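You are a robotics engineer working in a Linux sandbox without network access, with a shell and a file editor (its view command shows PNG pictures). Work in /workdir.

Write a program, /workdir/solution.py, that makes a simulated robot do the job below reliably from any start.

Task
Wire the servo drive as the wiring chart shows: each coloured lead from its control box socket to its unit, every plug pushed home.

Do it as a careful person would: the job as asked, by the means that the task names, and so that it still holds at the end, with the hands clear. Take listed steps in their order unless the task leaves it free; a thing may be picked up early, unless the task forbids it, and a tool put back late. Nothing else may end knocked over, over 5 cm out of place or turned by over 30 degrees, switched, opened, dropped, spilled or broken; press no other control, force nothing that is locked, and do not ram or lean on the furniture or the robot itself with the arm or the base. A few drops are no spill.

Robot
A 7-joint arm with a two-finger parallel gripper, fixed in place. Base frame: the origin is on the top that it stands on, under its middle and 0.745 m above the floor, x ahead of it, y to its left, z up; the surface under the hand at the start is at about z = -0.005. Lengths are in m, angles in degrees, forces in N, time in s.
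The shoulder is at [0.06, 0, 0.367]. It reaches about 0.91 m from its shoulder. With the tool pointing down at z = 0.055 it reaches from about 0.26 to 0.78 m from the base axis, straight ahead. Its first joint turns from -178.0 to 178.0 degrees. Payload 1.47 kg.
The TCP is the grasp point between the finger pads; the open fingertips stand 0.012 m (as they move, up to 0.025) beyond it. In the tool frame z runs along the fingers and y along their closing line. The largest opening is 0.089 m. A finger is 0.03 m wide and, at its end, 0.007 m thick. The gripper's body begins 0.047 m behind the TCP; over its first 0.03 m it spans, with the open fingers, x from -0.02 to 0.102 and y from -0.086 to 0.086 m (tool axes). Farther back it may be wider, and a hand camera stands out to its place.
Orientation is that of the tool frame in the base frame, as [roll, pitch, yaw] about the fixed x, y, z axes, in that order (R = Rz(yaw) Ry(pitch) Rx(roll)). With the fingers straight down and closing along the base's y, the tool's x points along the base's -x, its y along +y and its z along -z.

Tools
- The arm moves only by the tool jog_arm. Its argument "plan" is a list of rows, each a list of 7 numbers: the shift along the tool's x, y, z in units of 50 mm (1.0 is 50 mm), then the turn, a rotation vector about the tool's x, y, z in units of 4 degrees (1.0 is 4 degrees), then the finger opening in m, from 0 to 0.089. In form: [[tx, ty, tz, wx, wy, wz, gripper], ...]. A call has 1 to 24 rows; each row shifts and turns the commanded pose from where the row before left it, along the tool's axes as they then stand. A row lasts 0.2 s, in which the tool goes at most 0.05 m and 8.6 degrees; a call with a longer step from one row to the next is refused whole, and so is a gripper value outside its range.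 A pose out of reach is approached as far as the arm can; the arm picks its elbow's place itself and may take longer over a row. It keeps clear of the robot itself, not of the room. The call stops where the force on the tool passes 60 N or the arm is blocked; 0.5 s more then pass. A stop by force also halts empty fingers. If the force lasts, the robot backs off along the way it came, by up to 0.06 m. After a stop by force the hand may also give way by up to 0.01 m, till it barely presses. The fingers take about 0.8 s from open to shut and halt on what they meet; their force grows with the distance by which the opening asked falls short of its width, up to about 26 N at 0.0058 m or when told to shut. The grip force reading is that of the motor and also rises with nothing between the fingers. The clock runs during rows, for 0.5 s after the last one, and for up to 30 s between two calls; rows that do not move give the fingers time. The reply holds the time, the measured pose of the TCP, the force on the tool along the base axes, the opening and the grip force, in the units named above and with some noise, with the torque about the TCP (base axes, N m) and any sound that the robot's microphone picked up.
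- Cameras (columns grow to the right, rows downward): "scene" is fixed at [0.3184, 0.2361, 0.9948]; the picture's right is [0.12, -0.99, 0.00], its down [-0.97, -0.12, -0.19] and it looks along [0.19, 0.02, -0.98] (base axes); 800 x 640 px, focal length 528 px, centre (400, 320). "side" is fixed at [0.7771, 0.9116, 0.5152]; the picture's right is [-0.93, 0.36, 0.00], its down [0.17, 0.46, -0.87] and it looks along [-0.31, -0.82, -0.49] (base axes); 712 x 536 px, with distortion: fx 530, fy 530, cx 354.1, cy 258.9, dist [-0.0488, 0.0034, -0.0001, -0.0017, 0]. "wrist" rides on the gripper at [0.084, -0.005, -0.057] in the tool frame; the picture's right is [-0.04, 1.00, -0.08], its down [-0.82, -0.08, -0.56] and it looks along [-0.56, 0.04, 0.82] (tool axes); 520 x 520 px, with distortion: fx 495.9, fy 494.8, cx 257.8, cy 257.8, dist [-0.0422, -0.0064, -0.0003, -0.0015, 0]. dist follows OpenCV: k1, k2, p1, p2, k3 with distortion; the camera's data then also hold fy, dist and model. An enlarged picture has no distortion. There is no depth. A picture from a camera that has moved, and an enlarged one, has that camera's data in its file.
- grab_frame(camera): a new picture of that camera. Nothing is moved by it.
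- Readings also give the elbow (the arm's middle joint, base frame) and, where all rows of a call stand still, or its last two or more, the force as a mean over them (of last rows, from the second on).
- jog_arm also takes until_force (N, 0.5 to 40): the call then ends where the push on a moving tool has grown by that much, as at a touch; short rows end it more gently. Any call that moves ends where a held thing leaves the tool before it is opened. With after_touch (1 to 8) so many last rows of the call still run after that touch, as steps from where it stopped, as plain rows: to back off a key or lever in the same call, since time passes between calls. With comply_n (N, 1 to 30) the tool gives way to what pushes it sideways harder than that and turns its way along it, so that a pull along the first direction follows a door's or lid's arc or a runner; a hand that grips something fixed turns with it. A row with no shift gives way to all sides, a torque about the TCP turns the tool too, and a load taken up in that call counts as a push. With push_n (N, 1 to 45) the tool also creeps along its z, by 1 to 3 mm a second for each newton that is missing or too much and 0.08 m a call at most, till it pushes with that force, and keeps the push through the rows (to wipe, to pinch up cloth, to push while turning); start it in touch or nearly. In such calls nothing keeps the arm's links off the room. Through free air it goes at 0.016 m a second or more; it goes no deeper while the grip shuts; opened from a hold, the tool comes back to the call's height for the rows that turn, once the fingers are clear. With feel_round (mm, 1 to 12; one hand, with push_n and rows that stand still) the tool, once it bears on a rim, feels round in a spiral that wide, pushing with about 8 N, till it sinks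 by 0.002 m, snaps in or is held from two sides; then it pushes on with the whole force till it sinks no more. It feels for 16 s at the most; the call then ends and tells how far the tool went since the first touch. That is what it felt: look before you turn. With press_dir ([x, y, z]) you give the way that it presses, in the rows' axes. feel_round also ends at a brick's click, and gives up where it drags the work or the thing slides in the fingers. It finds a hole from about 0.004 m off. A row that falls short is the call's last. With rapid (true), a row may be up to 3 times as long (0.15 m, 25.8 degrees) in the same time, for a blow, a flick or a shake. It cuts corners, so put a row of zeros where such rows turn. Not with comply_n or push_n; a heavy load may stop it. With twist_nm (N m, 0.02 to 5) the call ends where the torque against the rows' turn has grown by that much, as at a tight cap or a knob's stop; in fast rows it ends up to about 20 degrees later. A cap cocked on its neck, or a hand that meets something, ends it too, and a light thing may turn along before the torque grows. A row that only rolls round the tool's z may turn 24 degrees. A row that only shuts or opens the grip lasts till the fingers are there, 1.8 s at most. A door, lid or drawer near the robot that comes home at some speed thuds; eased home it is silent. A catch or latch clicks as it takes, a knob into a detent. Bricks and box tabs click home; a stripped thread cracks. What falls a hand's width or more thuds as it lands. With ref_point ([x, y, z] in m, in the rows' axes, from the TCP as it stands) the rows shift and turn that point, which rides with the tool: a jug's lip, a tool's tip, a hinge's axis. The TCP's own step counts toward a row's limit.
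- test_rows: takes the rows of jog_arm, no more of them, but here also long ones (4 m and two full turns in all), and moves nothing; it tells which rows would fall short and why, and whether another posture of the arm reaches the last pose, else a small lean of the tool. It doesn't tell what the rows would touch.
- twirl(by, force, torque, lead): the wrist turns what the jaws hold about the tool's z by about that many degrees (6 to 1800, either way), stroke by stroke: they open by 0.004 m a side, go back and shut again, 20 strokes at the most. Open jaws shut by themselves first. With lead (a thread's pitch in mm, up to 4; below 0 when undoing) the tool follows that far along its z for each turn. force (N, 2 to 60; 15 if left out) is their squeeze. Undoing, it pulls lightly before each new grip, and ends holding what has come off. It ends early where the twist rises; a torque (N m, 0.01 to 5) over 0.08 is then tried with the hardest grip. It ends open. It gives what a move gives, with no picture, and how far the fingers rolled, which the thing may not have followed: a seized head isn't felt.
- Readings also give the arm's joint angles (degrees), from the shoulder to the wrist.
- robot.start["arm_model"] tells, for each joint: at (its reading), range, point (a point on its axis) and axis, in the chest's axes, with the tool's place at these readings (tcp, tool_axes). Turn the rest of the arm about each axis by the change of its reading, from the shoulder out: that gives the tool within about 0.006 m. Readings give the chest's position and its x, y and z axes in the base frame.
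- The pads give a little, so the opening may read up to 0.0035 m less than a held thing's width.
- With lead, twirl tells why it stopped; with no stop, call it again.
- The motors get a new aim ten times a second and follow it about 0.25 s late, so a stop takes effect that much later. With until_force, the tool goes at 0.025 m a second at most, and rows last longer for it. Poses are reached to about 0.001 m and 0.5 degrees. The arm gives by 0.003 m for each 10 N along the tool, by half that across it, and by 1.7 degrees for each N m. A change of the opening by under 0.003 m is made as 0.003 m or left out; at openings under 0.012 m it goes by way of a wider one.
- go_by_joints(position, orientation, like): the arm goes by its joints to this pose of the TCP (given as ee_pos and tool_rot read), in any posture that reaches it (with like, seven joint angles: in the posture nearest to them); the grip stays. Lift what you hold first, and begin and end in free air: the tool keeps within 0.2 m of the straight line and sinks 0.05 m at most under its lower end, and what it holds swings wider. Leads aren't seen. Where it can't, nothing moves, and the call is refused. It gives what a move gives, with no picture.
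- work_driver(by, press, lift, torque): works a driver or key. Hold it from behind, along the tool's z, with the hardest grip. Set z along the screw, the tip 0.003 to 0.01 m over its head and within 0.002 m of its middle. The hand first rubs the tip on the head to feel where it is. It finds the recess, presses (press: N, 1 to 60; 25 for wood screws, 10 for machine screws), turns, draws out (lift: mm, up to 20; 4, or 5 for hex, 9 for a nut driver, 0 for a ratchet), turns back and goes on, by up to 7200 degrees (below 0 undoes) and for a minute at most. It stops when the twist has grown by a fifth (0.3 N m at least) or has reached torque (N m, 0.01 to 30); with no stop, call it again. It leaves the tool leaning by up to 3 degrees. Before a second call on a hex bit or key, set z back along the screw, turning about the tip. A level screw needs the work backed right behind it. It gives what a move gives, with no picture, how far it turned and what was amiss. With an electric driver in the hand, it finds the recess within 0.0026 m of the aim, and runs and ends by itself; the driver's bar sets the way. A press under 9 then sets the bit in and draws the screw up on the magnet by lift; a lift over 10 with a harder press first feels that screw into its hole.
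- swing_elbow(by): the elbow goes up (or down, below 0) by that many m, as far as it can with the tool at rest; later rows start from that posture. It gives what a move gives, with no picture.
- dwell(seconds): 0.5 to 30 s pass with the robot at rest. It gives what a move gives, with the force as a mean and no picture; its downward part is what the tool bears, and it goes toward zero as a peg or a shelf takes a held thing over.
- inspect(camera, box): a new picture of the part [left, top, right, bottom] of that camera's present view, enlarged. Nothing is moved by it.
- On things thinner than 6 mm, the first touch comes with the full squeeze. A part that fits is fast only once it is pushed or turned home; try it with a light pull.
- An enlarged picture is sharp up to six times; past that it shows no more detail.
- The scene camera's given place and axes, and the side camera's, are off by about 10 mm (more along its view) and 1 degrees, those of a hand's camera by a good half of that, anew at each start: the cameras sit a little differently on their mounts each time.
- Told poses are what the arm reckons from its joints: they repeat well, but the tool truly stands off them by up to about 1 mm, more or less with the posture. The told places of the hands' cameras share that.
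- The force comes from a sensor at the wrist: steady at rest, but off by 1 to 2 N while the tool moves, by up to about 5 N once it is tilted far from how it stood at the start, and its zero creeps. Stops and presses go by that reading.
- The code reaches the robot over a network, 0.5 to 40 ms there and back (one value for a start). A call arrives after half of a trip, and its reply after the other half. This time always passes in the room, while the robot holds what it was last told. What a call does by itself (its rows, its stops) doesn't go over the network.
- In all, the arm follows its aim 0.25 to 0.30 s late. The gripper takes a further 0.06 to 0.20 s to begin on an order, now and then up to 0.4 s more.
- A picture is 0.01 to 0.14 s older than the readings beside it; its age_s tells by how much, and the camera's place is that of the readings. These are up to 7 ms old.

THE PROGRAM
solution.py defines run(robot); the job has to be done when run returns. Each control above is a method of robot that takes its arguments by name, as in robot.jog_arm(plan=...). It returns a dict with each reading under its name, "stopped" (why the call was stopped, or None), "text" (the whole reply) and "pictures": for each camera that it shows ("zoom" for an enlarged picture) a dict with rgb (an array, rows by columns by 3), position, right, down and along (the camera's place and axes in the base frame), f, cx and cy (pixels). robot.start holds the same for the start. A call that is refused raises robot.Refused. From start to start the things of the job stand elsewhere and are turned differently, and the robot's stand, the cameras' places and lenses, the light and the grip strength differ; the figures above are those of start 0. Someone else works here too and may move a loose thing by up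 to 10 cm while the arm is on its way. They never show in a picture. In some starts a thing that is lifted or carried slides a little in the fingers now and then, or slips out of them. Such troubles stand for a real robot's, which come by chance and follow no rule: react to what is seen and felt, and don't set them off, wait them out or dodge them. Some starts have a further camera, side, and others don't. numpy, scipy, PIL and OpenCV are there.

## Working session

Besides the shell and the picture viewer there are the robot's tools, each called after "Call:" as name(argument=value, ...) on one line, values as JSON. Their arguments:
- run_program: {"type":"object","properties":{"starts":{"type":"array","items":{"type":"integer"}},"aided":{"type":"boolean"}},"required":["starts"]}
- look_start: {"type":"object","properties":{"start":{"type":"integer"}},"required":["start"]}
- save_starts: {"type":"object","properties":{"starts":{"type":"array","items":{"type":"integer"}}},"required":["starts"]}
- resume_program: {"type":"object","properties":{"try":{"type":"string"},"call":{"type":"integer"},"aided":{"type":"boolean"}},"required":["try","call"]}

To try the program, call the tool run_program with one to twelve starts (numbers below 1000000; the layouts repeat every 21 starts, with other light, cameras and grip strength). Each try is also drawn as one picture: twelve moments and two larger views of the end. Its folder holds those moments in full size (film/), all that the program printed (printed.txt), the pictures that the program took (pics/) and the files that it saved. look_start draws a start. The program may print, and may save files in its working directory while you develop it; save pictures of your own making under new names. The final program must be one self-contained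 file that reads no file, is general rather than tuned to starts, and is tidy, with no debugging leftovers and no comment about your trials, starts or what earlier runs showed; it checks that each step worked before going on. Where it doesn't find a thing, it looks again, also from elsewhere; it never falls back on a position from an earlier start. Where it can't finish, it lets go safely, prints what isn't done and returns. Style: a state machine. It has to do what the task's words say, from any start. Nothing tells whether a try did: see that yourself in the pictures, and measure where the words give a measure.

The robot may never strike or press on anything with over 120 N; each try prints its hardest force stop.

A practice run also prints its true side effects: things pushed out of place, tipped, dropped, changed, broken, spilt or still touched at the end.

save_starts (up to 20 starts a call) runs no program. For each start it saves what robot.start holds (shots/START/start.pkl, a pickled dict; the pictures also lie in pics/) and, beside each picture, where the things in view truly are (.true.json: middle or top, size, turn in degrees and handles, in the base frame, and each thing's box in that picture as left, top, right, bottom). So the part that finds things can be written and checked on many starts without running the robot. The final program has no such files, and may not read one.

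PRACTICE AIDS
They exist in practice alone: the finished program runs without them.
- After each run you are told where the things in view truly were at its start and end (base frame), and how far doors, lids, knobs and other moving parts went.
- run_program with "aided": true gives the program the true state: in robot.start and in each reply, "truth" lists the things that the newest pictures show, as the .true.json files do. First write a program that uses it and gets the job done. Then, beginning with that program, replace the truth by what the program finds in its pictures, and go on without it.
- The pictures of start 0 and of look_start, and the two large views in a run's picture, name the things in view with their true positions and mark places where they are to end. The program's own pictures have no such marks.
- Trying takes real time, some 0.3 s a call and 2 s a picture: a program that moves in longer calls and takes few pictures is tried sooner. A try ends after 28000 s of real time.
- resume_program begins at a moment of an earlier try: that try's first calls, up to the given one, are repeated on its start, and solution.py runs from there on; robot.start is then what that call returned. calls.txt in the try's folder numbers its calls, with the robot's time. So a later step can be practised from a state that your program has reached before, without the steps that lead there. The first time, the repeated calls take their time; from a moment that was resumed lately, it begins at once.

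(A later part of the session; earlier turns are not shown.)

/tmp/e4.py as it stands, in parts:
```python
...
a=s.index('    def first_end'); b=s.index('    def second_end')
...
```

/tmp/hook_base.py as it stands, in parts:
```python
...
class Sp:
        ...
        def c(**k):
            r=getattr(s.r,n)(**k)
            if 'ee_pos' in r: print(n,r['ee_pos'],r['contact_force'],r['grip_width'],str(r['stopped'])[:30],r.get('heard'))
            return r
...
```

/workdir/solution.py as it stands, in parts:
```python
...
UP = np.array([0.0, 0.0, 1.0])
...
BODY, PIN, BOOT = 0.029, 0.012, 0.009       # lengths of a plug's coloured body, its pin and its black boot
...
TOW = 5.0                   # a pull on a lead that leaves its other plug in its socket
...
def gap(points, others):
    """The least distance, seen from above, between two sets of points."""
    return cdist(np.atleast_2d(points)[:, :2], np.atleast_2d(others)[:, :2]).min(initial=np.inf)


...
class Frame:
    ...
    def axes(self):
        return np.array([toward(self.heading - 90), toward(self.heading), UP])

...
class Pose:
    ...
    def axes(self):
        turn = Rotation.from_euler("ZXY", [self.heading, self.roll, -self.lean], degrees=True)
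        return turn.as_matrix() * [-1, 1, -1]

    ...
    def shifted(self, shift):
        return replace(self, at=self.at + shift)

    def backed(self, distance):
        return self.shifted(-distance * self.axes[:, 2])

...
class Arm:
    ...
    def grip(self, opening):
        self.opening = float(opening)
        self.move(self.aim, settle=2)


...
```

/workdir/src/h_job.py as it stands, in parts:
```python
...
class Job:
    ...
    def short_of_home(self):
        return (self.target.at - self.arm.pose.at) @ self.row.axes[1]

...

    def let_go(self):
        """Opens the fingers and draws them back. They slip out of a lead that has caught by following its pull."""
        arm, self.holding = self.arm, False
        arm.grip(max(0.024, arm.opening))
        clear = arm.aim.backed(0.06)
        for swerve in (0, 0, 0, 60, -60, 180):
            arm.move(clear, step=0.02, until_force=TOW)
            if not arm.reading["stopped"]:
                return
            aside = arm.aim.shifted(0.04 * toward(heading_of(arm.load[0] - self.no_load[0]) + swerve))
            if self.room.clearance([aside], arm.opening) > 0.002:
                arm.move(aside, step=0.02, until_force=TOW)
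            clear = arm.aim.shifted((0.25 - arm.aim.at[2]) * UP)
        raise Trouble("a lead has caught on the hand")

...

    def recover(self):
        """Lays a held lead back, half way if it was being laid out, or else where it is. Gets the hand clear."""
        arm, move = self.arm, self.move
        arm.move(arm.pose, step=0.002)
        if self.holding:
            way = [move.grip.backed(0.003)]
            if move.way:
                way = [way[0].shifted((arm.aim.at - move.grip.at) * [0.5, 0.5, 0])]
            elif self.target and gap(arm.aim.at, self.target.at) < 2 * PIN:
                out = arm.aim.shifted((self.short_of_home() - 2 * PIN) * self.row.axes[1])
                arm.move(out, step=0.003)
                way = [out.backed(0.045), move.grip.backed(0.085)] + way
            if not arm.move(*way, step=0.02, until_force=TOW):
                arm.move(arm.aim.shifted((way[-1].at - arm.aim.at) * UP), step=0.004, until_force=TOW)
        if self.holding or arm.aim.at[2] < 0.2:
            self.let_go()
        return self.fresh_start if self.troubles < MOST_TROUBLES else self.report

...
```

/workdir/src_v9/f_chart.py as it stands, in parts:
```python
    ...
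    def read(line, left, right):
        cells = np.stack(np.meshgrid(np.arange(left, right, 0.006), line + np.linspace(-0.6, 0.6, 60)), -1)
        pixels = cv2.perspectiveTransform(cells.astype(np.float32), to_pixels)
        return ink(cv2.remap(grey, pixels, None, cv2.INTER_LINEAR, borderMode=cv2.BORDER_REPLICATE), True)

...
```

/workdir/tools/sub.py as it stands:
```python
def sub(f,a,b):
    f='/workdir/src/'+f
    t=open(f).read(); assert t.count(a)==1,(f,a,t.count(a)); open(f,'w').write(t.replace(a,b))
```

```bash
cd /workdir; cp -r src src_v10; tools/build.sh final; wc -l solution.py; awk 'length>120' solution.py; python -m pyflakes solution.py 2>&1 | head; python - <<'E'
import ast,re,collections
t=open('/workdir/solution.py').read()
tree=ast.parse(t)
names=set()
for n in ast.walk(tree):
    if isinstance(n,(ast.FunctionDef,ast.ClassDef)): names.add(n.name)
    if isinstance(n,ast.Name) and isinstance(n.ctx,ast.Store): names.add(n.id)
    if isinstance(n,ast.Attribute) and isinstance(n.ctx,ast.Store): names.add(n.attr)
    if isinstance(n,ast.arg): names.add(n.arg)
    if isinstance(n,ast.alias): names.add(n.asname or n.name)
print([n for n in names if len(re.findall(r'\b'+n+r'\b',t))<2])
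E
grep -n -E "open\(|pickle|truth|print\(|imwrite|trial|start [0-9]" solution.py; cat src/c_row.py src/f_chart.py
```

```text
1613 solution.py
python3.13: No module named pyflakes
[]
1147:                print(f"{state.__name__}: {trouble}")
1609:        print(f"Not done, not home at both ends: {', '.join(undone)}." if undone else "All four leads are wired.")
# --------------------------------------------------------------------------------------- the units and sockets

def find_control_box(view, middle, size, step, headings):
    """Matches the top of the control box, with its display and keys. Gives the score and the frame of the row:
    on the table, at the middle of the box's front, heading into the box."""
    places = grid(middle, toward(0), toward(90), size, size, step)
    image = np.log(view.sample(places).mean(2) + 10.0)
    shown = view.shows(places)
    patch = grid(np.zeros(3), toward(0), toward(90), 0.19, 0.19, step)
    best = (-1.0, None)
    for heading in headings:
        right, ahead, _ = np.moveaxis(Frame(np.zeros(3), heading).local(patch), -1, 0)
        top = (abs(right) < 0.086) & (abs(ahead) < 0.033)
        display = (abs(right + 0.026) < 0.031) & (abs(ahead + 0.007) < 0.014)
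        keys = (abs(ahead - 0.024) < 0.006) & (abs(right % 0.042 - 0.021) < 0.013)
        light = ~(display | keys)
        weight = top / top.sum()
        pattern = (light - light[top].mean()) / light[top].std() * weight
        variance = np.maximum(correlate(image ** 2, weight) - correlate(image, weight) ** 2, 0)
        score = correlate(image, pattern) / np.sqrt(variance + 0.02) * shown
        if score.max() > best[0]:
            front = places[peak(score)] - UNIT_DEPTH / 2 * toward(heading) - BOX_HEIGHT * UP
            best = (float(score.max()), Frame(front, float(heading)))
    return best


def hole_scores(view, places, step):
    """How well each place of a front face is ringed, all round, by the edge of a dark hole."""
    image = cv2.GaussianBlur(np.log(view.sample(places).mean(2) + 12.0).astype(np.float32), (0, 0), 0.0003 / step)
    down, across = np.gradient(image, step * 1000)
    best = np.zeros_like(image)
    for radius in np.array([0.92, 1.0, 1.08]) * SOCKET_RADIUS / step:
        edges = []
        for angle in np.arange(0, 360, 11.25):
            x, y, _ = toward(angle)
            shift = np.array([[1, 0, -x * radius], [0, 1, -y * radius]])
            edges.append(cv2.warpAffine((x * across + y * down).astype(np.float32), shift, image.shape[::-1]))
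        best = np.maximum(best, np.mean(edges, 0) - 0.8 * np.std(edges, 0))
    return best * view.shows(places, 14)


def find_holes(view, row, middle, width, height, count):
    """The places of the best few holes on a part of the front faces, from left to right."""
    step = 0.0004
    places = grid(middle, row.axes[0], -UP, width, height, step)
    score = hole_scores(view, places, step)
    found = []
    while len(found) < count and score.max() > 0.015:
        r, c = peak(score)
        near = np.s_[max(r - 3, 0):r + 4, max(c - 3, 0):c + 4]
        weight = np.maximum(score[near] - 0.5 * score[r, c], 0)
        found.append((places[near] * weight[..., None]).sum((0, 1)) / weight.sum())
        score[:, max(c - 70, 0):c + 70] = 0
    return sorted(found, key=lambda place: row.local(place)[0])


def adjust(sightings, row, sockets, camera_error):
    """Fits the line of sockets and the hand camera's error to sightings (socket, picture, pixel).
    Gives the row, the sockets, the error and each sighting's miss in pixels."""
    numbers = sorted(sockets)

    def model(x):
        frame = Frame(row.world(x[6:9]), row.heading + np.degrees(x[9]))
        offsets = x[10:].reshape(-1, 3)
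        return frame, {n: frame.world(offset + SOCKET_HEIGHT * UP) for n, offset in zip(numbers, offsets)}

    def misses(x):
        places = model(x)[1]
        return np.array([View(picture, x[:6]).project(places[n]) - pixel for n, picture, pixel in sightings])

    def residuals(x):
        offsets = x[10:].reshape(-1, 3)
        return np.r_[misses(x).ravel(), x[:3] / 0.005, x[3:6] / 0.01, x[6:9] / 0.03,
                     offsets[:, 1:].ravel() / 0.0005, offsets[:4, 0].sum() / 0.0005,
                     (np.diff(offsets[:4, 0]) - SOCKET_PITCH) / 0.003]

    x = np.r_[camera_error, np.zeros(4), np.ravel([[row.local(sockets[n])[0], 0, 0] for n in numbers])]
    for loss, tolerance in (("soft_l1", 2.0), ("cauchy", 1.0)):
        x = least_squares(residuals, x, loss=loss, f_scale=tolerance, x_scale=0.001).x
    return *model(x), x[:6], norm(misses(x))


# --------------------------------------------------------------------------------------------------- the chart

def ink(grey, dark):
    """The upright strokes, dark or light, of a grey image."""
    image = cv2.GaussianBlur(np.log(grey + 10.0).astype(np.float32), (0, 0), 1.2)
    return (image - ndimage.gaussian_filter1d(image, 6, 1)) * (-1 if dark else 1)


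def socket_label(view, row, socket, on_control_box):
    """The letter or name over a socket; None where the picture does not show it."""
    places = grid(socket + 0.021 * UP, row.axes[0], -UP, 0.018 if on_control_box else 0.07, 0.02, 0.0005)
    return ink(view.sample(places).mean(2), on_control_box) if view.shows(places).all() else None


def chart_bars(view, places):
    """The chart's coloured bars from top to bottom, each as its colour and the places of its two ends."""
    step = norm(places[0, 1] - places[0, 0])
    bars = []
    for colour, mask in colour_masks(view).items():
        labels = patches(view.marks(places, mask))
        for n, (rows, columns) in enumerate(ndimage.find_objects(labels)):
            length = columns.stop - columns.start
            if not 0.08 < length * step < 0.28 or rows.stop - rows.start > 0.45 * length:
                continue
            cells = np.argwhere(labels == n + 1)
            along = (cells[:, 1] - columns.start) / length
            left, middle, right = (cells[abs(along - at) < 0.07] for at in (0.07, 0.5, 0.93))
            if min(len(left), len(right)) > 1.5 * len(middle):
                bars.append((colour, np.array([places[tuple(end.T)].mean(0) for end in (left, right)])))
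    return sorted(bars, key=lambda bar: -bar[1][:, 2].mean())


def chart_lines(view, bars):
    """For each line of the chart, the letter to the left of its bar and the name to the right."""
    ends = np.array([[end, line] for line in range(len(bars)) for end in (0.07, 0.93)])
    to_pixels = cv2.findHomography(ends, view.project(np.concatenate([bar[1] for bar in bars])))[0]
    grey = view.rgb.mean(2).astype(np.float32)

    def read(line, left, right):
        cells = np.stack(np.meshgrid(np.arange(left, right, 0.006), line + np.linspace(-0.6, 0.6, 60)), -1)
        pixels = cv2.perspectiveTransform(cells.astype(np.float32), to_pixels)
        return ink(cv2.remap(grey, pixels, None, cv2.INTER_LINEAR, borderMode=cv2.BORDER_REPLICATE), True)

    return [read(line, -0.36, 0.0) for line in range(4)], [read(line, 0.85, 1.85) for line in range(4)]


def likeness(printed, label):
    """How well the label, at the best of its sizes, matches a part of the printed image."""
    sizes = product(np.arange(0.45, 1.0, 0.02) * printed.shape[1], np.arange(0.4, 0.95, 0.17) * printed.shape[0])
    return max(cv2.matchTemplate(printed, cv2.resize(label, (int(width), int(height))), cv2.TM_CCOEFF_NORMED).max()
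               for width, height in sizes)


def pair_up(printed, labels):
    """For each printed letter or name, the index of the socket that bears it; None where that is not clear."""
    alike = np.array([[max([likeness(line, label) for label in seen[-2:]], default=0) for seen in labels]
                      for line in printed])
    lines, choice = linear_sum_assignment(-alike)
    return choice if np.sort(alike[lines, choice])[1] > 0.7 else None
```

```bash
cd /workdir; cat src/e_leads.py
```

```text
# --------------------------------------------------------------------------------------------------- the leads

def colour_masks(view):
    """For each lead colour, the mask of its pixels. The grey that fills most of the picture gives the white balance."""
    rgb = cv2.GaussianBlur(view.rgb.astype(np.float32), (0, 0), 0.6)
    value = rgb.max(2)
    grey = rgb[(value >= np.percentile(value, 35)) & (np.ptp(rgb, axis=2) < 0.3 * value)]
    if len(grey) > 100:
        rgb *= np.float32(150) / np.median(grey, 0)
    hue, saturation, value = cv2.split(cv2.cvtColor(rgb, cv2.COLOR_RGB2HSV))
    vivid = (saturation > np.maximum(0.2, 0.5 * cv2.dilate(saturation, disc(4)))) & (saturation * value > 14)
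    bands = {"red": (355, 24), "yellow": (47, 22), "green": (132, 42), "blue": (220, 30)}
    return {colour: vivid & (abs(wrap(hue - middle)) < half) for colour, (middle, half) in bands.items()}


def disc(radius):
    size = 2 * max(1, int(round(radius))) + 1
    return cv2.getStructuringElement(cv2.MORPH_ELLIPSE, (size, size))


def morph(mask, operation, radius):
    return cv2.morphologyEx(mask.astype(np.uint8), operation, disc(radius)) > 0


def patches(mask):
    return ndimage.label(mask, np.ones((3, 3)))[0]


def prism(radius, back, front):
    """An eight-sided bar along the second axis, with a flat side down."""
    ring = np.array([toward(22.5 + 45 * i) for i in range(8)]) * radius / np.cos(np.pi / 8)
    return np.array([[x, end, z] for end in (back, front) for x, z, _ in ring])


@dataclass(frozen=True)
class Plug:
    """A loose plug. Its frame is at the middle of its body, taken to lie flat, and heads along its pin.
    With tilt its nose is up, so that it is higher and, seen from behind, nearer than it seems."""
    colour: str
    frame: Frame
    length: float
    miss: float
    tilt: float = 0.0

    @property
    def tail(self):
        return self.frame.world([0, -self.length / 2 - BOOT, 0])

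    def tip(self, heading):
        """The end of its pin, once the fingers have turned it to their heading."""
        ahead, up, _ = (self.length / 2 + PIN) * toward(self.tilt)
        lift = self.length / 2 * abs(toward(self.tilt)[1])
        return self.frame.origin + (ahead - lift) * toward(heading) + (up + lift) * UP

    def outline(self):
        """Points round it on the table."""
        half = self.length / 2
        sides = [(side * PLUG_RADIUS, along, 0) for side in (-1, 0, 1) for along in np.linspace(-half, half, 6)]
        ends = [(side * 0.004, along, 0) for side in (-1, 1) for along in (half + PIN, half + PIN / 2, -half - BOOT)]
        return self.frame.world(sides + ends)


def fit_outline(view, mask, hidden, model, spread):
    """Fits a convex body, model(x) giving its corners, to the patch of the mask at model(0). The spread tells how
    far each x may stray. Gives x and the outline's mean miss in m, or None."""
    x = np.zeros(len(spread))
    scale = view.focal[0] / norm(model(x).mean(0) - view.eye)
    thick = morph(mask, cv2.MORPH_OPEN, 0.0032 * scale)
    thick = morph(thick, cv2.MORPH_DILATE, 0.0012 * scale) & mask
    unsure = morph(np.pad(hidden[1:-1, 1:-1], 1, constant_values=True), cv2.MORPH_DILATE, 2)
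    directions = np.array([toward(angle)[:2] for angle in range(0, 360, 10)])
    for margin in (0.005, 0.002):
        pixels = np.argwhere(thick & morph(view.covered([model(x)]), cv2.MORPH_DILATE, margin * scale))[:, ::-1]
        if len(pixels) < (0.008 * scale) ** 2:
            return None
        extremes = pixels[np.argmax(pixels @ directions.T, 0)]
        sure = ~unsure[extremes[:, 1], extremes[:, 0]]
        if sure.sum() < 8:
            return None
        seen = (extremes * directions).sum(1) + 0.3

        def misses(x):
            return ((view.project(model(x)) @ directions.T).max(0) - seen)[sure] / scale

        x = least_squares(lambda x: np.r_[misses(x) / 0.0008, x / spread], x, loss="soft_l1", x_scale=spread).x
    return x, float(np.abs(misses(x)).mean() + 0.001 * (1 - sure.mean()))


def plug_reach(view, colour, socket):
    """How far from a socket, given as a frame, a plug's coloured body meets its black boot; None without a plug."""
    step = 0.0002
    places = grid(socket.world([0, -0.035, BOOT_RADIUS]), -socket.axes[1], socket.axes[0], 0.036, 0.005, step)
    coloured = view.marks(places, colour_masks(view)[colour]).mean(0) > 0.7
    score = np.correlate(coloured, np.repeat([1 / 40, -1 / 20], [40, 20]))
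    return -socket.local(places[0, score.argmax() + 40])[1] if score.max() > 0.5 else None


def plug_tilt(view, plug, radius):
    """How far a held plug has its nose up, going by how long its body looks from behind.
    It counts as flat if it nearly is, or if the body's ends are not clearly seen."""
    step, frame = 0.0002, plug.frame
    places = grid(frame.world([0, 0.005, radius]), frame.axes[1], frame.axes[0], 0.1, 0.016, step)
    coloured = view.marks(places, colour_masks(view)[plug.colour])
    along = frame.local(places[40])[:, 1]
    edges = np.correlate(coloured[35:46].mean(0), np.repeat([-1 / 25, 1 / 25], 25), "same")
    back, front = np.argmax(edges * (abs(along + 0.025) < 0.015)), np.argmin(edges * (along > 0.003))
    if edges[back] < 0.7 or edges[front] > -0.7 or coloured[:, front - 5].sum() * step > 1.5 * radius:
        return 0.0
    eye = frame.local(view.eye)[1:]

    def misfit(tilt):
        ends = Frame(np.zeros(3), 90 + tilt).world([[-plug.length / 2, BOOT_RADIUS, 0], [plug.length / 2, radius, 0]])
        heights = ends[:, 1] + plug.length / 2 * abs(toward(tilt)[1])
        return np.ptp((along[[back, front]] - eye[0]) * (heights - eye[1]) / (radius - eye[1]) - ends[:, 0])

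    tilt = min(np.arange(-12, 30, 0.5), key=misfit)
    return float(tilt) if tilt > 2 or tilt < -3 and view.shows(places[40, front], 4) else 0.0


def plug_guesses(body, dark, known, step):
    """Row, column and turn of the plugs in a plan view: a coloured bar with a black boot and a cable behind it."""
    def patch(half_width, back, front):
        return np.array(list(product(np.linspace(-half_width, half_width, 5), np.linspace(back, front, 7))))

    sides = np.array(list(product((-0.012, 0.012), np.linspace(-0.013, 0.013, 7))))
    parts = [(patch(0.0065, -0.013, 0.013), np.where(known, body, 0.5), 1.0), (sides, body, -0.4),
             (patch(0.006, 0.019, 0.025), body, -0.3), (patch(0.002, -0.023, -0.017), dark & known, 0.4),
             (patch(0.001, -0.034, -0.026), body, 0.2)]
    seeds = np.argwhere(ndimage.distance_transform_edt(body) * step > 0.0052)
    guesses = []
    while len(seeds) > 3 and len(guesses) < 2:
        scores = np.zeros((45, len(seeds)))
        for i, (points, image, weight) in product(range(45), parts):
            offsets = (points @ Frame(np.zeros(3), 90 + 8 * i).axes[:2, :2])[:, ::-1] / step
            cells = np.clip((seeds[:, None] + offsets).round().astype(int), 0, np.array(body.shape) - 1)
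            scores[i] += weight * image[cells[..., 0], cells[..., 1]].mean(1)
        i, k = peak(scores)
        if scores[i, k] < 0.95:
            break
        guesses.append((*seeds[k], 8 * i))
        seeds = seeds[norm(seeds - seeds[k]) * step > 0.014]
    return guesses


class Table:
    """The loose plugs and the cables, as one or more pictures show them."""
    STEP = 0.001

    def __init__(self, views, row, room, middle, width, depth):
        self.plugs = []
        self.level = room.table + CABLE_RADIUS
        places = grid(np.r_[middle[:2], self.level], *row.axes[:2], width, depth, self.STEP)
        nearest = np.full(places.shape[:2], np.inf)
        self.masks = {colour: np.zeros(places.shape[:2], bool) for colour in COLOURS}
        for view, hand in views:
            hidden = hand | view.covered(solids(room.bodies + list(room.plugs.values()), 0.003))
            masks = {colour: mask & ~hidden for colour, mask in colour_masks(view).items()}
            known = view.shows(places) & (row.local(places)[..., 1] < 0.075) & ~view.marks(places, hidden)
            plugs = self.find_plugs(view, masks, hidden, places + (PLUG_RADIUS - CABLE_RADIUS) * UP, known, row)
            self.plugs += plugs
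            bodies = view.covered([plug.frame.world(prism(0.01, -0.018, 0.018)) for plug in plugs])
            off_centre = np.where(known, norm(view.project(places) - view.centre), np.inf)
            better = off_centre < nearest
            nearest[better] = off_centre[better]
            for colour in COLOURS:
                self.masks[colour][better] = self.slender(view.marks(places, masks[colour] & ~bodies))[better]
        found, self.plugs = sorted(self.plugs, key=lambda plug: plug.miss), []
        for plug in found:
            if all(norm(plug.frame.origin - other.frame.origin) > 0.012 for other in self.plugs):
                self.plugs.append(plug)
        self.cables = {}
        for colour, mask in self.masks.items():
            labels = patches(mask)
            mask &= np.bincount(labels.ravel())[labels] > 30
            self.cables[colour] = places[::2, ::2][mask[::2, ::2]]

    def slender(self, mask):
        """A plan view without the patches that are too broad to be leads."""
        labels = patches(mask)
        broad = cv2.distanceTransform(mask.astype(np.uint8), cv2.DIST_L2, 3) * self.STEP > 0.022
        return mask & ~np.isin(labels, np.unique(labels[broad]))

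    def find_plugs(self, view, masks, hidden, places, known, row):
        value = view.sample(places).max(2)
        dark = value < 0.45 * np.median(value[known]) if known.any() else known
        plugs = []
        for colour, mask in masks.items():
            body = self.slender(view.marks(places, mask) & known)
            for r, c, turn in plug_guesses(body, dark & ~body, known, self.STEP):
                def frame(x):
                    return Frame(places[r, c] + [x[0], x[1], 0], row.heading + wrap(turn + x[2]))

                def model(x):
                    return frame(x).world(prism(PLUG_RADIUS + x[3], -(BODY + x[4]) / 2, (BODY + x[4]) / 2))

                fit = fit_outline(view, mask, hidden, model, np.array([0.01, 0.01, 15, 0.0005, 0.0015]))
                if fit and fit[1] < 0.0018:
                    plugs.append(Plug(colour, frame(fit[0]), BODY + fit[0][4], fit[1]))
        return plugs

    def loose(self, colour):
        return [plug for plug in self.plugs if plug.colour == colour][:2]

    def lies_on(self, upper, lower):
        """Whether one cable breaks the line of another."""
        mask = self.masks[lower]
        bridges = morph(mask, cv2.MORPH_DILATE, 6) & morph(self.masks[upper], cv2.MORPH_DILATE, 3)
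        return len(np.unique(patches(mask | bridges)[mask])) < patches(mask).max()

    def follow(self, colour, start, direction):
        """Points along a cable, about a centimetre apart."""
        line = [np.r_[start[:2], self.level]]
        while len(line) < 40:
            offsets = self.cables[colour] - line[-1]
            distance = norm(offsets)
            ahead = (distance > 0.008) & (distance < 0.04) & (offsets @ direction > 0.8 * distance)
            if not ahead.any():
                break
            step = offsets[ahead & (distance < distance[ahead].min() + 0.004)].mean(0)
            line.append(line[-1] + step)
            direction = step / norm(step)
        return line

    def stretch_at(self, colour, place, radius):
        """The middle and the direction of the stretch of a cable that is nearest to a place; None if none is near."""
        points = self.cables[colour]
        if not len(points) or norm((points - place)[:, :2]).min() > radius:
            return None
        points = points[norm(points - points[norm(points - place).argmin()]) < 0.015]
        return points.mean(0), np.linalg.svd(points - points.mean(0))[2][0]

    def line_near(self, colour, place):
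        """A cable as far as it can be followed both ways from where it is nearest to a place."""
        start, direction = self.stretch_at(colour, place, np.inf)
        return np.array(self.follow(colour, start, -direction)[:0:-1] + self.follow(colour, start, direction))

    def line(self, colour):
        """As much of a cable as can be followed, from a plug's tail or else from its largest patch."""
        lines = [self.follow(colour, plug.tail, -plug.frame.axes[1]) for plug in self.loose(colour)]
        if max(map(len, lines), default=0) < 15 and len(self.cables[colour]):
            labels = patches(self.masks[colour])[::2, ::2]
            labels = labels[labels > 0]
            largest = self.cables[colour][labels == np.bincount(labels).argmax()]
            lines.append(self.line_near(colour, largest[len(largest) // 2]))
        return np.reshape(max(lines, key=len, default=[]), (-1, 3))

    def points(self, colours):
        """Points of these leads' cables and loose plugs."""
        return np.concatenate([np.zeros((0, 3))] + [self.cables[colour] for colour in colours]
                              + [plug.outline() for plug in self.plugs if plug.colour in colours])
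```

```bash
cd /workdir; python - <<'E'
exec(open('/workdir/tools/sub.py').read())
sub('h_job.py','''    def recover(self):
        """Lays a held lead back, half way if it was being laid out, or else where it is. Gets the hand clear."""
        arm, move = self.arm, self.move
        arm.move(arm.pose, step=0.002)
        if self.holding:
            way = [move.grip.backed(0.003)]
            if move.way:
                way = [way[0].shifted((arm.aim.at - move.grip.at) * [0.5, 0.5, 0])]
            elif self.target and gap(arm.aim.at, self.target.at) < 2 * PIN:
                out = arm.aim.shifted((self.short_of_home() - 2 * PIN) * self.row.axes[1])
                arm.move(out, step=0.003)
                way = [out.backed(0.045), move.grip.backed(0.085)] + way
            if not arm.move(*way, step=0.02, until_force=TOW):
                arm.move(arm.aim.shifted((way[-1].at - arm.aim.at) * UP), step=0.004, until_force=TOW)
        if self.holding or arm.aim.at[2] < 0.2:
''','''    def recover(self):
        """Eases off, puts down what is held and gets the hand clear."""
        arm = self.arm
        with suppress(Trouble):
            arm.move(arm.pose, step=0.002)
            if self.holding:
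                self.put_back()
        if self.holding or arm.aim.at[2] < 0.2:
''')
sub('h_job.py','''    def let_go(self):
''','''    def put_back(self):
        """Lays the held lead back, half way if it was being laid out, or else where it is."""
        arm, move = self.arm, self.move
        way = [move.grip.backed(0.003)]
        if move.way:
            way = [way[0].shifted((arm.aim.at - move.grip.at) * [0.5, 0.5, 0])]
        elif self.target and gap(arm.aim.at, self.target.at) < 2 * PIN:
            out = arm.aim.shifted((self.short_of_home() - 2 * PIN) * self.row.axes[1])
            arm.move(out, step=0.003)
            way = [out.backed(0.045), move.grip.backed(0.085)] + way
        if not arm.move(*way, step=0.02, until_force=TOW):
            arm.move(arm.aim.shifted((way[-1].at - arm.aim.at) * UP), step=0.004, until_force=TOW)

    def let_go(self):
''')
E
tools/build.sh final; awk 'length>120' solution.py; grep -n -B3 "^# ---" solution.py | cut -c1-60; md5sum solution.py; tail -5 solution.py
```

```text
51-    """A step did not work."""
52-
53-
54:# -------------------------------------------------------
--
197-    return cv2.filter2D(image.astype(np.float32), -1, ke
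198-
199-
200:# ------------------------------------------------------
--
318-        self.move(self.aim, settle=2)
319-
320-
321:# ------------------------------------------------------
--
400-    return *model(x), x[:6], norm(misses(x))
401-
402-
403:# ------------------------------------------------------
--
462-    return [frame.world(corners(np.array(low) - margin, 
463-
464-
465:# ------------------------------------------------------
--
714-                              + [plug.outline() for plug
715-
716-
717:# ------------------------------------------------------
--
775-    return choice if np.sort(alike[lines, choice])[1] > 
776-
777-
778:# ------------------------------------------------------
--
1091-        return plug and self.plug_in(replace(plug, tilt
1092-
1093-
1094:# -----------------------------------------------------
0bdc95bdb641e369ab14f8c82c48ba39  solution.py
        print(f"Not done, not home at both ends: {', '.join(undone)}." if undone else "All four leads are wired.")


def run(robot):
    Job(robot).run()
```

Call:
run_program(starts=[4200,4202,4204,4206,4208,4210,4212,4214,4216,4218,4220])

```text
start 4200: the program ran to its end; ended at 872 s after 467 calls; force stops 0; side effects: none; picture: runs/045_start4200/film.png
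truly, at the start (base frame, m): red lead middle [0.375, 0.219, -0.001]; red plug middle [0.486, 0.279, 0.003], turned -88.0 degrees; red plug middle [0.461, 0.111, 0.003], turned -116.0 degrees; blue lead middle [0.517, 0.464, -0.003]; blue plug middle [0.638, 0.49, 0.003], turned -114.0 degrees; blue plug middle [0.571, 0.337, 0.003], turned -133.0 degrees; green lead middle [0.442, 0.286, -0.003]; green plug middle [0.561, 0.288, 0.003], turned -119.0 degrees; green plug middle [0.504, 0.183, 0.003], turned -119.0 degrees; yellow lead middle [0.33, 0.096, -0.003]; yellow plug middle [0.462, 0.047, 0.003], turned -132.0 degrees; yellow plug middle [0.335, 0.001, 0.003], turned -110.0 degrees; wiring chart middle [0.738, -0.015, 0.192], turned -135.0 degrees; pattern weight middle [0.387, -0.447, 0.017], turned -69.0 degrees
truly, at the end (base frame, m): red lead middle [0.62, 0.305, 0.027]; red plug middle [0.759, 0.333, 0.037], turned -129.0 degrees; red plug middle [0.62, 0.159, 0.037], turned -128.0 degrees; blue lead middle [0.564, 0.247, 0.016]; blue plug middle [0.687, 0.243, 0.038], turned -128.0 degrees; blue plug middle [0.594, 0.127, 0.038], turned -129.0 degrees; green lead middle [0.423, 0.041, 0.026]; green plug middle [0.568, 0.094, 0.037], turned -129.0 degrees; green plug middle [0.402, -0.112, 0.038], turned -128.0 degrees; yellow lead middle [0.431, 0.086, 0.015]; yellow plug middle [0.542, 0.062, 0.037], turned -129.0 degrees; yellow plug middle [0.474, -0.022, 0.037], turned -128.0 degrees; wiring chart middle [0.738, -0.015, 0.192], turned -135.0 degrees
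All four leads are wired.

start 4202: the program ran to its end; ended at 988 s after 529 calls; force stops 0; side effects: none; picture: runs/045_start4202/film.png
truly, at the start (base frame, m): red lead middle [0.111, -0.507, 0.0]; red plug middle [0.214, -0.414, 0.004], turned -63.0 degrees; red plug middle [0.21, -0.582, 0.004], turned -98.0 degrees; blue lead middle [0.213, -0.15, -0.001]; blue plug middle [0.344, -0.124, 0.004], turned -119.0 degrees; blue plug middle [0.269, -0.249, 0.004], turned -93.0 degrees; green lead middle [0.187, -0.409, -0.001]; green plug middle [0.302, -0.387, 0.004], turned -106.0 degrees; green plug middle [0.277, -0.437, 0.004], turned -73.0 degrees; yellow lead middle [0.047, -0.636, -0.001]; yellow plug middle [0.164, -0.61, 0.004], turned -104.0 degrees; yellow plug middle [0.13, -0.721, 0.004], turned -119.0 degrees; wiring chart middle [0.549, -0.45, 0.212], turned -95.0 degrees
truly, at the end (base frame, m): red lead middle [0.249, -0.278, 0.024]; red plug middle [0.349, -0.177, 0.041], turned -95.0 degrees; red plug middle [0.331, -0.396, 0.041], turned -95.0 degrees; blue lead middle [0.234, -0.354, 0.017]; blue plug middle [0.34, -0.292, 0.041], turned -95.0 degrees; blue plug middle [0.328, -0.439, 0.04], turned -95.0 degrees; green lead middle [0.232, -0.607, 0.031]; green plug middle [0.324, -0.483, 0.041], turned -95.0 degrees; green plug middle [0.302, -0.745, 0.041], turned -95.0 degrees; yellow lead middle [0.215, -0.577, 0.019]; yellow plug middle [0.32, -0.526, 0.04], turned -95.0 degrees; yellow plug middle [0.312, -0.63, 0.041], turned -95.0 degrees; wiring chart middle [0.549, -0.45, 0.212], turned -95.0 degrees
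All four leads are wired.

start 4204: the program ran to its end; ended at 1181 s after 609 calls; force stops 0; side effects: none; picture: runs/045_start4204/film.png
truly, at the start (base frame, m): red lead middle [0.315, 0.063, -0.005]; red plug middle [0.427, 0.106, -0.001], turned -99.0 degrees; red plug middle [0.406, -0.014, 0.0], turned -100.0 degrees; blue lead middle [0.505, 0.397, -0.006]; blue plug middle [0.602, 0.319, -0.001], turned -156.0 degrees; blue plug middle [0.521, 0.313, -0.001], turned -116.0 degrees; green lead middle [0.487, 0.181, -0.006]; green plug middle [0.611, 0.217, -0.001], turned -99.0 degrees; green plug middle [0.565, 0.123, -0.001], turned -77.0 degrees; yellow lead middle [0.287, -0.006, -0.005]; yellow plug middle [0.388, -0.07, -0.001], turned -152.0 degrees; yellow plug middle [0.282, -0.125, -0.001], turned -153.0 degrees; wiring chart middle [0.703, -0.075, 0.202], turned -135.0 degrees
truly, at the end (base frame, m): red lead middle [0.585, 0.214, 0.018]; red plug middle [0.726, 0.233, 0.034], turned -132.0 degrees; red plug middle [0.575, 0.069, 0.033], turned -133.0 degrees; blue lead middle [0.528, 0.164, 0.011]; blue plug middle [0.649, 0.149, 0.033], turned -133.0 degrees; blue plug middle [0.547, 0.039, 0.033], turned -132.0 degrees; green lead middle [0.372, -0.037, 0.012]; green plug middle [0.519, 0.009, 0.033], turned -132.0 degrees; green plug middle [0.339, -0.185, 0.033], turned -133.0 degrees; yellow lead middle [0.383, 0.011, 0.013]; yellow plug middle [0.491, -0.021, 0.033], turned -133.0 degrees; yellow plug middle [0.417, -0.101, 0.034], turned -132.0 degrees; wiring chart middle [0.703, -0.075, 0.202], turned -135.0 degrees
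lay_out: the lead has caught on something
All four leads are wired.

start 4206: the program ran to its end; ended at 1037 s after 548 calls; force stops 0; side effects: none; picture: runs/045_start4206/film.png
truly, at the start (base frame, m): red lead middle [0.486, -0.396, -0.004]; red plug middle [0.507, -0.29, 0.0], turned -43.0 degrees; red plug middle [0.593, -0.338, 0.0], turned -36.0 degrees; blue lead middle [0.348, -0.091, -0.005]; blue plug middle [0.401, 0.009, 0.0], turned -74.0 degrees; blue plug middle [0.475, -0.096, 0.0], turned -51.0 degrees; green lead middle [0.558, -0.24, -0.001]; green plug middle [0.529, -0.2, 0.0], turned -65.0 degrees; green plug middle [0.599, -0.225, 0.0], turned -27.0 degrees; yellow lead middle [0.558, -0.448, -0.005]; yellow plug middle [0.533, -0.317, 0.0], turned -19.0 degrees; yellow plug middle [0.68, -0.401, 0.0], turned -36.0 degrees; wiring chart middle [0.657, 0.047, 0.184], turned -45.0 degrees
truly, at the end (base frame, m): red lead middle [0.371, -0.075, 0.018]; red plug middle [0.367, 0.066, 0.035], turned -49.0 degrees; red plug middle [0.513, -0.1, 0.035], turned -49.0 degrees; blue lead middle [0.416, -0.14, 0.012]; blue plug middle [0.443, -0.02, 0.035], turned -49.0 degrees; blue plug middle [0.541, -0.132, 0.035], turned -49.0 degrees; green lead middle [0.617, -0.285, 0.026]; green plug middle [0.743, -0.362, 0.035], turned 130.0 degrees; green plug middle [0.569, -0.164, 0.035], turned 132.0 degrees; yellow lead middle [0.555, -0.301, 0.014]; yellow plug middle [0.597, -0.195, 0.035], turned -49.0 degrees; yellow plug middle [0.667, -0.275, 0.035], turned -49.0 degrees; wiring chart middle [0.657, 0.047, 0.184], turned -45.0 degrees
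All four leads are wired.

start 4208: the program ran to its end; ended at 1007 s after 521 calls; force stops 0; side effects: none; picture: runs/045_start4208/film.png
truly, at the start (base frame, m): red lead middle [0.489, 0.174, 0.0]; red plug middle [0.587, 0.101, 0.004], turned -154.0 degrees; red plug middle [0.479, 0.059, 0.004], turned -159.0 degrees; blue lead middle [0.654, 0.274, -0.001]; blue plug middle [0.774, 0.276, 0.004], turned -119.0 degrees; blue plug middle [0.717, 0.17, 0.004], turned -120.0 degrees; green lead middle [0.532, 0.158, -0.001]; green plug middle [0.664, 0.165, 0.004], turned -116.0 degrees; green plug middle [0.582, 0.052, 0.004], turned -116.0 degrees; yellow lead middle [0.305, -0.185, -0.001]; yellow plug middle [0.432, -0.152, 0.004], turned -98.0 degrees; yellow plug middle [0.377, -0.274, 0.004], turned -104.0 degrees
truly, at the end (base frame, m): red lead middle [0.689, 0.164, 0.02]; red plug middle [0.831, 0.164, 0.04], turned -140.0 degrees; red plug middle [0.661, 0.025, 0.04], turned -141.0 degrees; blue lead middle [0.623, 0.122, 0.018]; blue plug middle [0.742, 0.092, 0.04], turned -140.0 degrees; blue plug middle [0.627, -0.002, 0.041], turned -141.0 degrees; green lead middle [0.441, -0.052, 0.024]; green plug middle [0.594, -0.03, 0.039], turned -141.0 degrees; green plug middle [0.391, -0.197, 0.04], turned -141.0 degrees; yellow lead middle [0.504, -0.066, 0.03]; yellow plug middle [0.479, -0.124, 0.04], turned 40.0 degrees; yellow plug middle [0.561, -0.057, 0.04], turned 40.0 degrees; wiring chart middle [0.754, -0.137, 0.212], turned -140.0 degrees
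All four leads are wired.

start 4210: the program ran to its end; ended at 982 s after 495 calls; force stops 0; side effects: none; picture: runs/045_start4210/film.png
truly, at the start (base frame, m): red lead middle [0.672, 0.214, 0.001]; red plug middle [0.609, 0.317, 0.007], turned 2.0 degrees; red plug middle [0.729, 0.321, 0.007], turned 2.0 degrees; blue lead middle [0.306, 0.079, 0.001]; blue plug middle [0.182, 0.104, 0.007], turned 47.0 degrees; blue plug middle [0.293, 0.208, 0.007], turned 40.0 degrees; green lead middle [0.464, 0.126, 0.001]; green plug middle [0.392, 0.209, 0.007], turned 11.0 degrees; green plug middle [0.47, 0.243, 0.007], turned 15.0 degrees; yellow lead middle [0.803, -0.005, 0.001]; yellow plug middle [0.686, 0.048, 0.007], turned 47.0 degrees; yellow plug middle [0.838, 0.126, 0.007], turned 10.0 degrees
truly, at the end (base frame, m): red lead middle [0.315, 0.208, 0.028]; red plug middle [0.214, 0.308, 0.044], turned -3.0 degrees; red plug middle [0.432, 0.293, 0.043], turned -4.0 degrees; blue lead middle [0.392, 0.195, 0.02]; blue plug middle [0.328, 0.3, 0.043], turned -4.0 degrees; blue plug middle [0.476, 0.29, 0.043], turned -4.0 degrees; green lead middle [0.646, 0.197, 0.025]; green plug middle [0.52, 0.287, 0.043], turned -2.0 degrees; green plug middle [0.782, 0.269, 0.043], turned -4.0 degrees; yellow lead middle [0.607, 0.18, 0.027]; yellow plug middle [0.667, 0.277, 0.043], turned 176.0 degrees; yellow plug middle [0.563, 0.284, 0.043], turned 176.0 degrees; wiring chart middle [0.535, 0.482, 0.202], turned -2.0 degrees
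All four leads are wired.

start 4212: the program ran to its end; ended at 1007 s after 527 calls; force stops 0; side effects: none; picture: runs/045_start4212/film.png
truly, at the start (base frame, m): red lead middle [0.458, -0.162, -0.005]; red plug middle [0.549, -0.254, 0.0], turned -160.0 degrees; red plug middle [0.436, -0.266, 0.0], turned -152.0 degrees; blue lead middle [0.737, -0.261, -0.005]; blue plug middle [0.736, -0.36, 0.0], turned 175.0 degrees; blue plug middle [0.705, -0.359, 0.0], turned -170.0 degrees; green lead middle [0.556, -0.265, -0.005]; green plug middle [0.63, -0.36, 0.0], turned -172.0 degrees; green plug middle [0.511, -0.377, 0.0], turned -172.0 degrees; yellow lead middle [0.121, -0.253, -0.005]; yellow plug middle [0.222, -0.318, 0.0], turned -167.0 degrees; yellow plug middle [0.067, -0.384, 0.0], turned -177.0 degrees; pattern weight middle [-0.025, -0.59, 0.015], turned -155.0 degrees
truly, at the end (base frame, m): red lead middle [0.655, -0.318, 0.021]; red plug middle [0.76, -0.413, 0.036], turned 179.0 degrees; red plug middle [0.539, -0.407, 0.036], turned 179.0 degrees; blue lead middle [0.588, -0.31, 0.014]; blue plug middle [0.645, -0.41, 0.036], turned 178.0 degrees; blue plug middle [0.496, -0.405, 0.036], turned 179.0 degrees; green lead middle [0.324, -0.318, 0.025]; green plug middle [0.453, -0.404, 0.036], turned 179.0 degrees; green plug middle [0.19, -0.396, 0.037], turned 178.0 degrees; yellow lead middle [0.356, -0.3, 0.014]; yellow plug middle [0.41, -0.403, 0.036], turned 179.0 degrees; yellow plug middle [0.305, -0.399, 0.036], turned 179.0 degrees; wiring chart middle [0.575, -0.61, 0.195], turned 173.0 degrees
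All four leads are wired.

start 4214: the program ran to its end; ended at 959 s after 499 calls; force stops 0; side effects: none; picture: runs/045_start4214/film.png
truly, at the start (base frame, m): red lead middle [0.256, 0.43, -0.001]; red plug middle [0.351, 0.502, 0.004], turned -83.0 degrees; red plug middle [0.366, 0.383, 0.004], turned -83.0 degrees; blue lead middle [0.158, 0.607, 0.0]; blue plug middle [0.232, 0.693, 0.004], turned -82.0 degrees; blue plug middle [0.284, 0.538, 0.004], turned -101.0 degrees; green lead middle [0.228, 0.5, 0.0]; green plug middle [0.332, 0.584, 0.004], turned -73.0 degrees; green plug middle [0.328, 0.425, 0.004], turned -95.0 degrees; yellow lead middle [0.169, 0.215, -0.001]; yellow plug middle [0.237, 0.295, 0.004], turned -90.0 degrees; yellow plug middle [0.294, 0.199, 0.004], turned -68.0 degrees; wiring chart middle [0.63, 0.46, 0.204], turned -92.0 degrees
truly, at the end (base frame, m): red lead middle [0.323, 0.61, 0.023]; red plug middle [0.417, 0.716, 0.038], turned -93.0 degrees; red plug middle [0.408, 0.494, 0.038], turned -92.0 degrees; blue lead middle [0.311, 0.532, 0.016]; blue plug middle [0.413, 0.601, 0.039], turned -92.0 degrees; blue plug middle [0.407, 0.452, 0.039], turned -92.0 degrees; green lead middle [0.32, 0.28, 0.029]; green plug middle [0.405, 0.41, 0.039], turned -92.0 degrees; green plug middle [0.395, 0.146, 0.039], turned -92.0 degrees; yellow lead middle [0.3, 0.313, 0.017]; yellow plug middle [0.404, 0.369, 0.038], turned -92.0 degrees; yellow plug middle [0.399, 0.261, 0.039], turned -92.0 degrees; wiring chart middle [0.63, 0.46, 0.204], turned -92.0 degrees
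All four leads are wired.

start 4216: the program ran to its end; ended at 826 s after 452 calls; force stops 0; side effects: none; picture: runs/045_start4216/film.png
truly, at the start (base frame, m): red lead middle [0.541, 0.146, 0.0]; red plug middle [0.516, 0.249, 0.006], turned -9.0 degrees; red plug middle [0.594, 0.25, 0.006], turned -5.0 degrees; blue lead middle [0.256, 0.175, 0.0]; blue plug middle [0.191, 0.275, 0.006], turned 20.0 degrees; blue plug middle [0.242, 0.259, 0.006], turned 48.0 degrees; green lead middle [0.354, 0.125, 0.002]; green plug middle [0.343, 0.238, 0.006], turned -48.0 degrees; green plug middle [0.454, 0.191, 0.006], turned -21.0 degrees; yellow lead middle [0.732, 0.084, 0.0]; yellow plug middle [0.716, 0.208, 0.006], turned -18.0 degrees; yellow plug middle [0.825, 0.152, 0.006], turned -22.0 degrees
truly, at the end (base frame, m): red lead middle [0.295, 0.246, 0.024]; red plug middle [0.195, 0.349, 0.04], turned -6.0 degrees; red plug middle [0.415, 0.324, 0.04], turned -7.0 degrees; blue lead middle [0.367, 0.23, 0.018]; blue plug middle [0.308, 0.336, 0.04], turned -7.0 degrees; blue plug middle [0.457, 0.319, 0.04], turned -7.0 degrees; green lead middle [0.622, 0.219, 0.031]; green plug middle [0.498, 0.314, 0.04], turned -6.0 degrees; green plug middle [0.76, 0.284, 0.04], turned -7.0 degrees; yellow lead middle [0.582, 0.202, 0.019]; yellow plug middle [0.539, 0.309, 0.04], turned -7.0 degrees; yellow plug middle [0.646, 0.297, 0.04], turned -7.0 degrees; wiring chart middle [0.579, 0.505, 0.198], turned -7.0 degrees
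All four leads are wired.

start 4218: the program ran to its end; ended at 1400 s after 699 calls; force stops 0; side effects: none; picture: runs/045_start4218/film.png
truly, at the start (base frame, m): red lead middle [0.263, -0.278, -0.001]; red plug middle [0.39, -0.291, 0.002], turned -123.0 degrees; red plug middle [0.307, -0.37, 0.002], turned -127.0 degrees; blue lead middle [0.225, -0.071, -0.004]; blue plug middle [0.313, 0.006, 0.002], turned -69.0 degrees; blue plug middle [0.334, -0.088, 0.002], turned -88.0 degrees; green lead middle [0.261, -0.267, -0.002]; green plug middle [0.343, -0.171, 0.002], turned -67.0 degrees; green plug middle [0.379, -0.32, 0.002], turned -89.0 degrees; yellow lead middle [0.164, -0.513, -0.004]; yellow plug middle [0.29, -0.448, 0.002], turned -83.0 degrees; yellow plug middle [0.233, -0.6, 0.002], turned -125.0 degrees
truly, at the end (base frame, m): red lead middle [0.315, -0.199, 0.024]; red plug middle [0.404, -0.084, 0.037], turned -91.0 degrees; red plug middle [0.402, -0.305, 0.037], turned -91.0 degrees; blue lead middle [0.305, -0.278, 0.014]; blue plug middle [0.403, -0.199, 0.037], turned -90.0 degrees; blue plug middle [0.402, -0.347, 0.037], turned -91.0 degrees; green lead middle [0.32, -0.522, 0.025]; green plug middle [0.401, -0.39, 0.037], turned -91.0 degrees; green plug middle [0.398, -0.653, 0.037], turned -91.0 degrees; yellow lead middle [0.301, -0.498, 0.014]; yellow plug middle [0.401, -0.432, 0.037], turned -90.0 degrees; yellow plug middle [0.4, -0.539, 0.037], turned -91.0 degrees; wiring chart middle [0.623, -0.464, 0.203], turned -92.0 degrees
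survey: the blue plug is not seen in its socket
approach: the lead is not where it was, or can't be gripped
approach: the lead is not where it was, or can't be gripped
push_home: the pin is not in the hole
All four leads are wired.

start 4220: the program ran to its end; ended at 1104 s after 561 calls; force stops 0; side effects: none; picture: runs/045_start4220/film.png
truly, at the start (base frame, m): red lead middle [0.546, 0.142, -0.005]; red plug middle [0.505, 0.253, 0.0], turned -11.0 degrees; red plug middle [0.6, 0.232, 0.0], turned 18.0 degrees; blue lead middle [0.179, 0.193, -0.006]; blue plug middle [0.205, 0.304, 0.0], turned -35.0 degrees; blue plug middle [0.216, 0.274, 0.0], turned 0.0 degrees; green lead middle [0.352, 0.223, -0.006]; green plug middle [0.23, 0.294, 0.008], turned 45.0 degrees; green plug middle [0.466, 0.319, 0.0], turned -66.0 degrees; yellow lead middle [0.61, 0.211, -0.006]; yellow plug middle [0.595, 0.331, 0.0], turned -23.0 degrees; yellow plug middle [0.706, 0.285, 0.0], turned -23.0 degrees; wiring chart middle [0.338, 0.52, 0.199], turned 8.0 degrees
truly, at the end (base frame, m): red lead middle [0.295, 0.24, 0.021]; red plug middle [0.182, 0.326, 0.036], turned 2.0 degrees; red plug middle [0.402, 0.338, 0.036], turned 3.0 degrees; blue lead middle [0.376, 0.238, 0.018]; blue plug middle [0.445, 0.34, 0.036], turned -177.0 degrees; blue plug middle [0.297, 0.332, 0.036], turned -177.0 degrees; green lead middle [0.627, 0.271, 0.019]; green plug middle [0.489, 0.343, 0.036], turned 3.0 degrees; green plug middle [0.751, 0.357, 0.036], turned 2.0 degrees; yellow lead middle [0.592, 0.246, 0.014]; yellow plug middle [0.533, 0.345, 0.036], turned 3.0 degrees; yellow plug middle [0.637, 0.351, 0.036], turned 3.0 degrees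; wiring chart middle [0.338, 0.52, 0.199], turned 8.0 degrees
lay_out: the fingers don't hold the lead
All four leads are wired.
```

```bash
cd /workdir; cp solution.py solution_v11_final.py; ls runs/045_start4218; python - <<'E'
import numpy as np
R={4200:[(.759,.333),(.62,.159),(.687,.243),(.594,.127),(.568,.094),(.402,-.112),(.542,.062),(.474,-.022)],
4202:[(.349,-.177),(.331,-.396),(.34,-.292),(.328,-.439),(.324,-.483),(.302,-.745),(.32,-.526),(.312,-.63)],
4204:[(.726,.233),(.575,.069),(.649,.149),(.547,.039),(.519,.009),(.339,-.185),(.491,-.021),(.417,-.101)],
4206:[(.367,.066),(.513,-.1),(.443,-.02),(.541,-.132),(.569,-.164),(.743,-.362),(.597,-.195),(.667,-.275)],
4208:[(.831,.164),(.661,.025),(.742,.092),(.627,-.002),(.594,-.03),(.391,-.197),(.561,-.057),(.479,-.124)],
4210:[(.214,.308),(.432,.293),(.328,.3),(.476,.29),(.52,.287),(.782,.269),(.563,.284),(.667,.277)],
4212:[(.76,-.413),(.539,-.407),(.645,-.41),(.496,-.405),(.453,-.404),(.19,-.396),(.41,-.403),(.305,-.399)],
4214:[(.417,.716),(.408,.494),(.413,.601),(.407,.452),(.405,.41),(.395,.146),(.404,.369),(.399,.261)],
4216:[(.195,.349),(.415,.324),(.308,.336),(.457,.319),(.498,.314),(.76,.284),(.539,.309),(.646,.297)],
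4218:[(.404,-.084),(.402,-.305),(.403,-.199),(.402,-.347),(.401,-.39),(.398,-.653),(.401,-.432),(.4,-.539)],
4220:[(.182,.326),(.402,.338),(.297,.332),(.445,.34),(.489,.343),(.751,.357),(.533,.345),(.637,.351)]}
for s,p in R.items():
    p=np.array(p); c=p-p.mean(0); v=np.linalg.svd(c)[2]; a=c@v[0]; a*=-np.sign(a[0])
    print(s,(a*1000).round(), 'off line',abs(c@v[1]*1000).max().round(1))
E
ls runs/045_start4218/pics/*.png | wc -l
```

```text
calls.txt
film
film.png
pics
printed.txt
solution.py
4200 [-285.  -62. -170.  -21.   21.  285.   62.  170.] off line 0.4
4202 [-285.  -65. -170.  -22.   22.  285.   65.  170.] off line 0.4
4204 [-285.  -62. -171.  -21.   20.  285.   61.  170.] off line 0.4
4206 [-285.  -64. -170.  -21.   21.  285.   63.  170.] off line 0.4
4208 [-285.  -65. -170.  -22.   22.  285.   64.  170.] off line 0.6
4210 [-284.  -66. -170.  -22.   22.  285.   65.  170.] off line 0.1
4212 [-285.  -64. -170.  -21.   22.  285.   65.  170.] off line 0.5
4214 [-285.  -63. -170.  -21.   21.  285.   62.  170.] off line 0.5
4216 [-284.  -63. -170.  -20.   21.  285.   62.  170.] off line 0.4
4218 [-285.  -64. -170.  -22.   21.  284.   63.  170.] off line 0.5
4220 [-285.  -65. -170.  -22.   22.  284.   66.  170.] off line 0.3
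137
```

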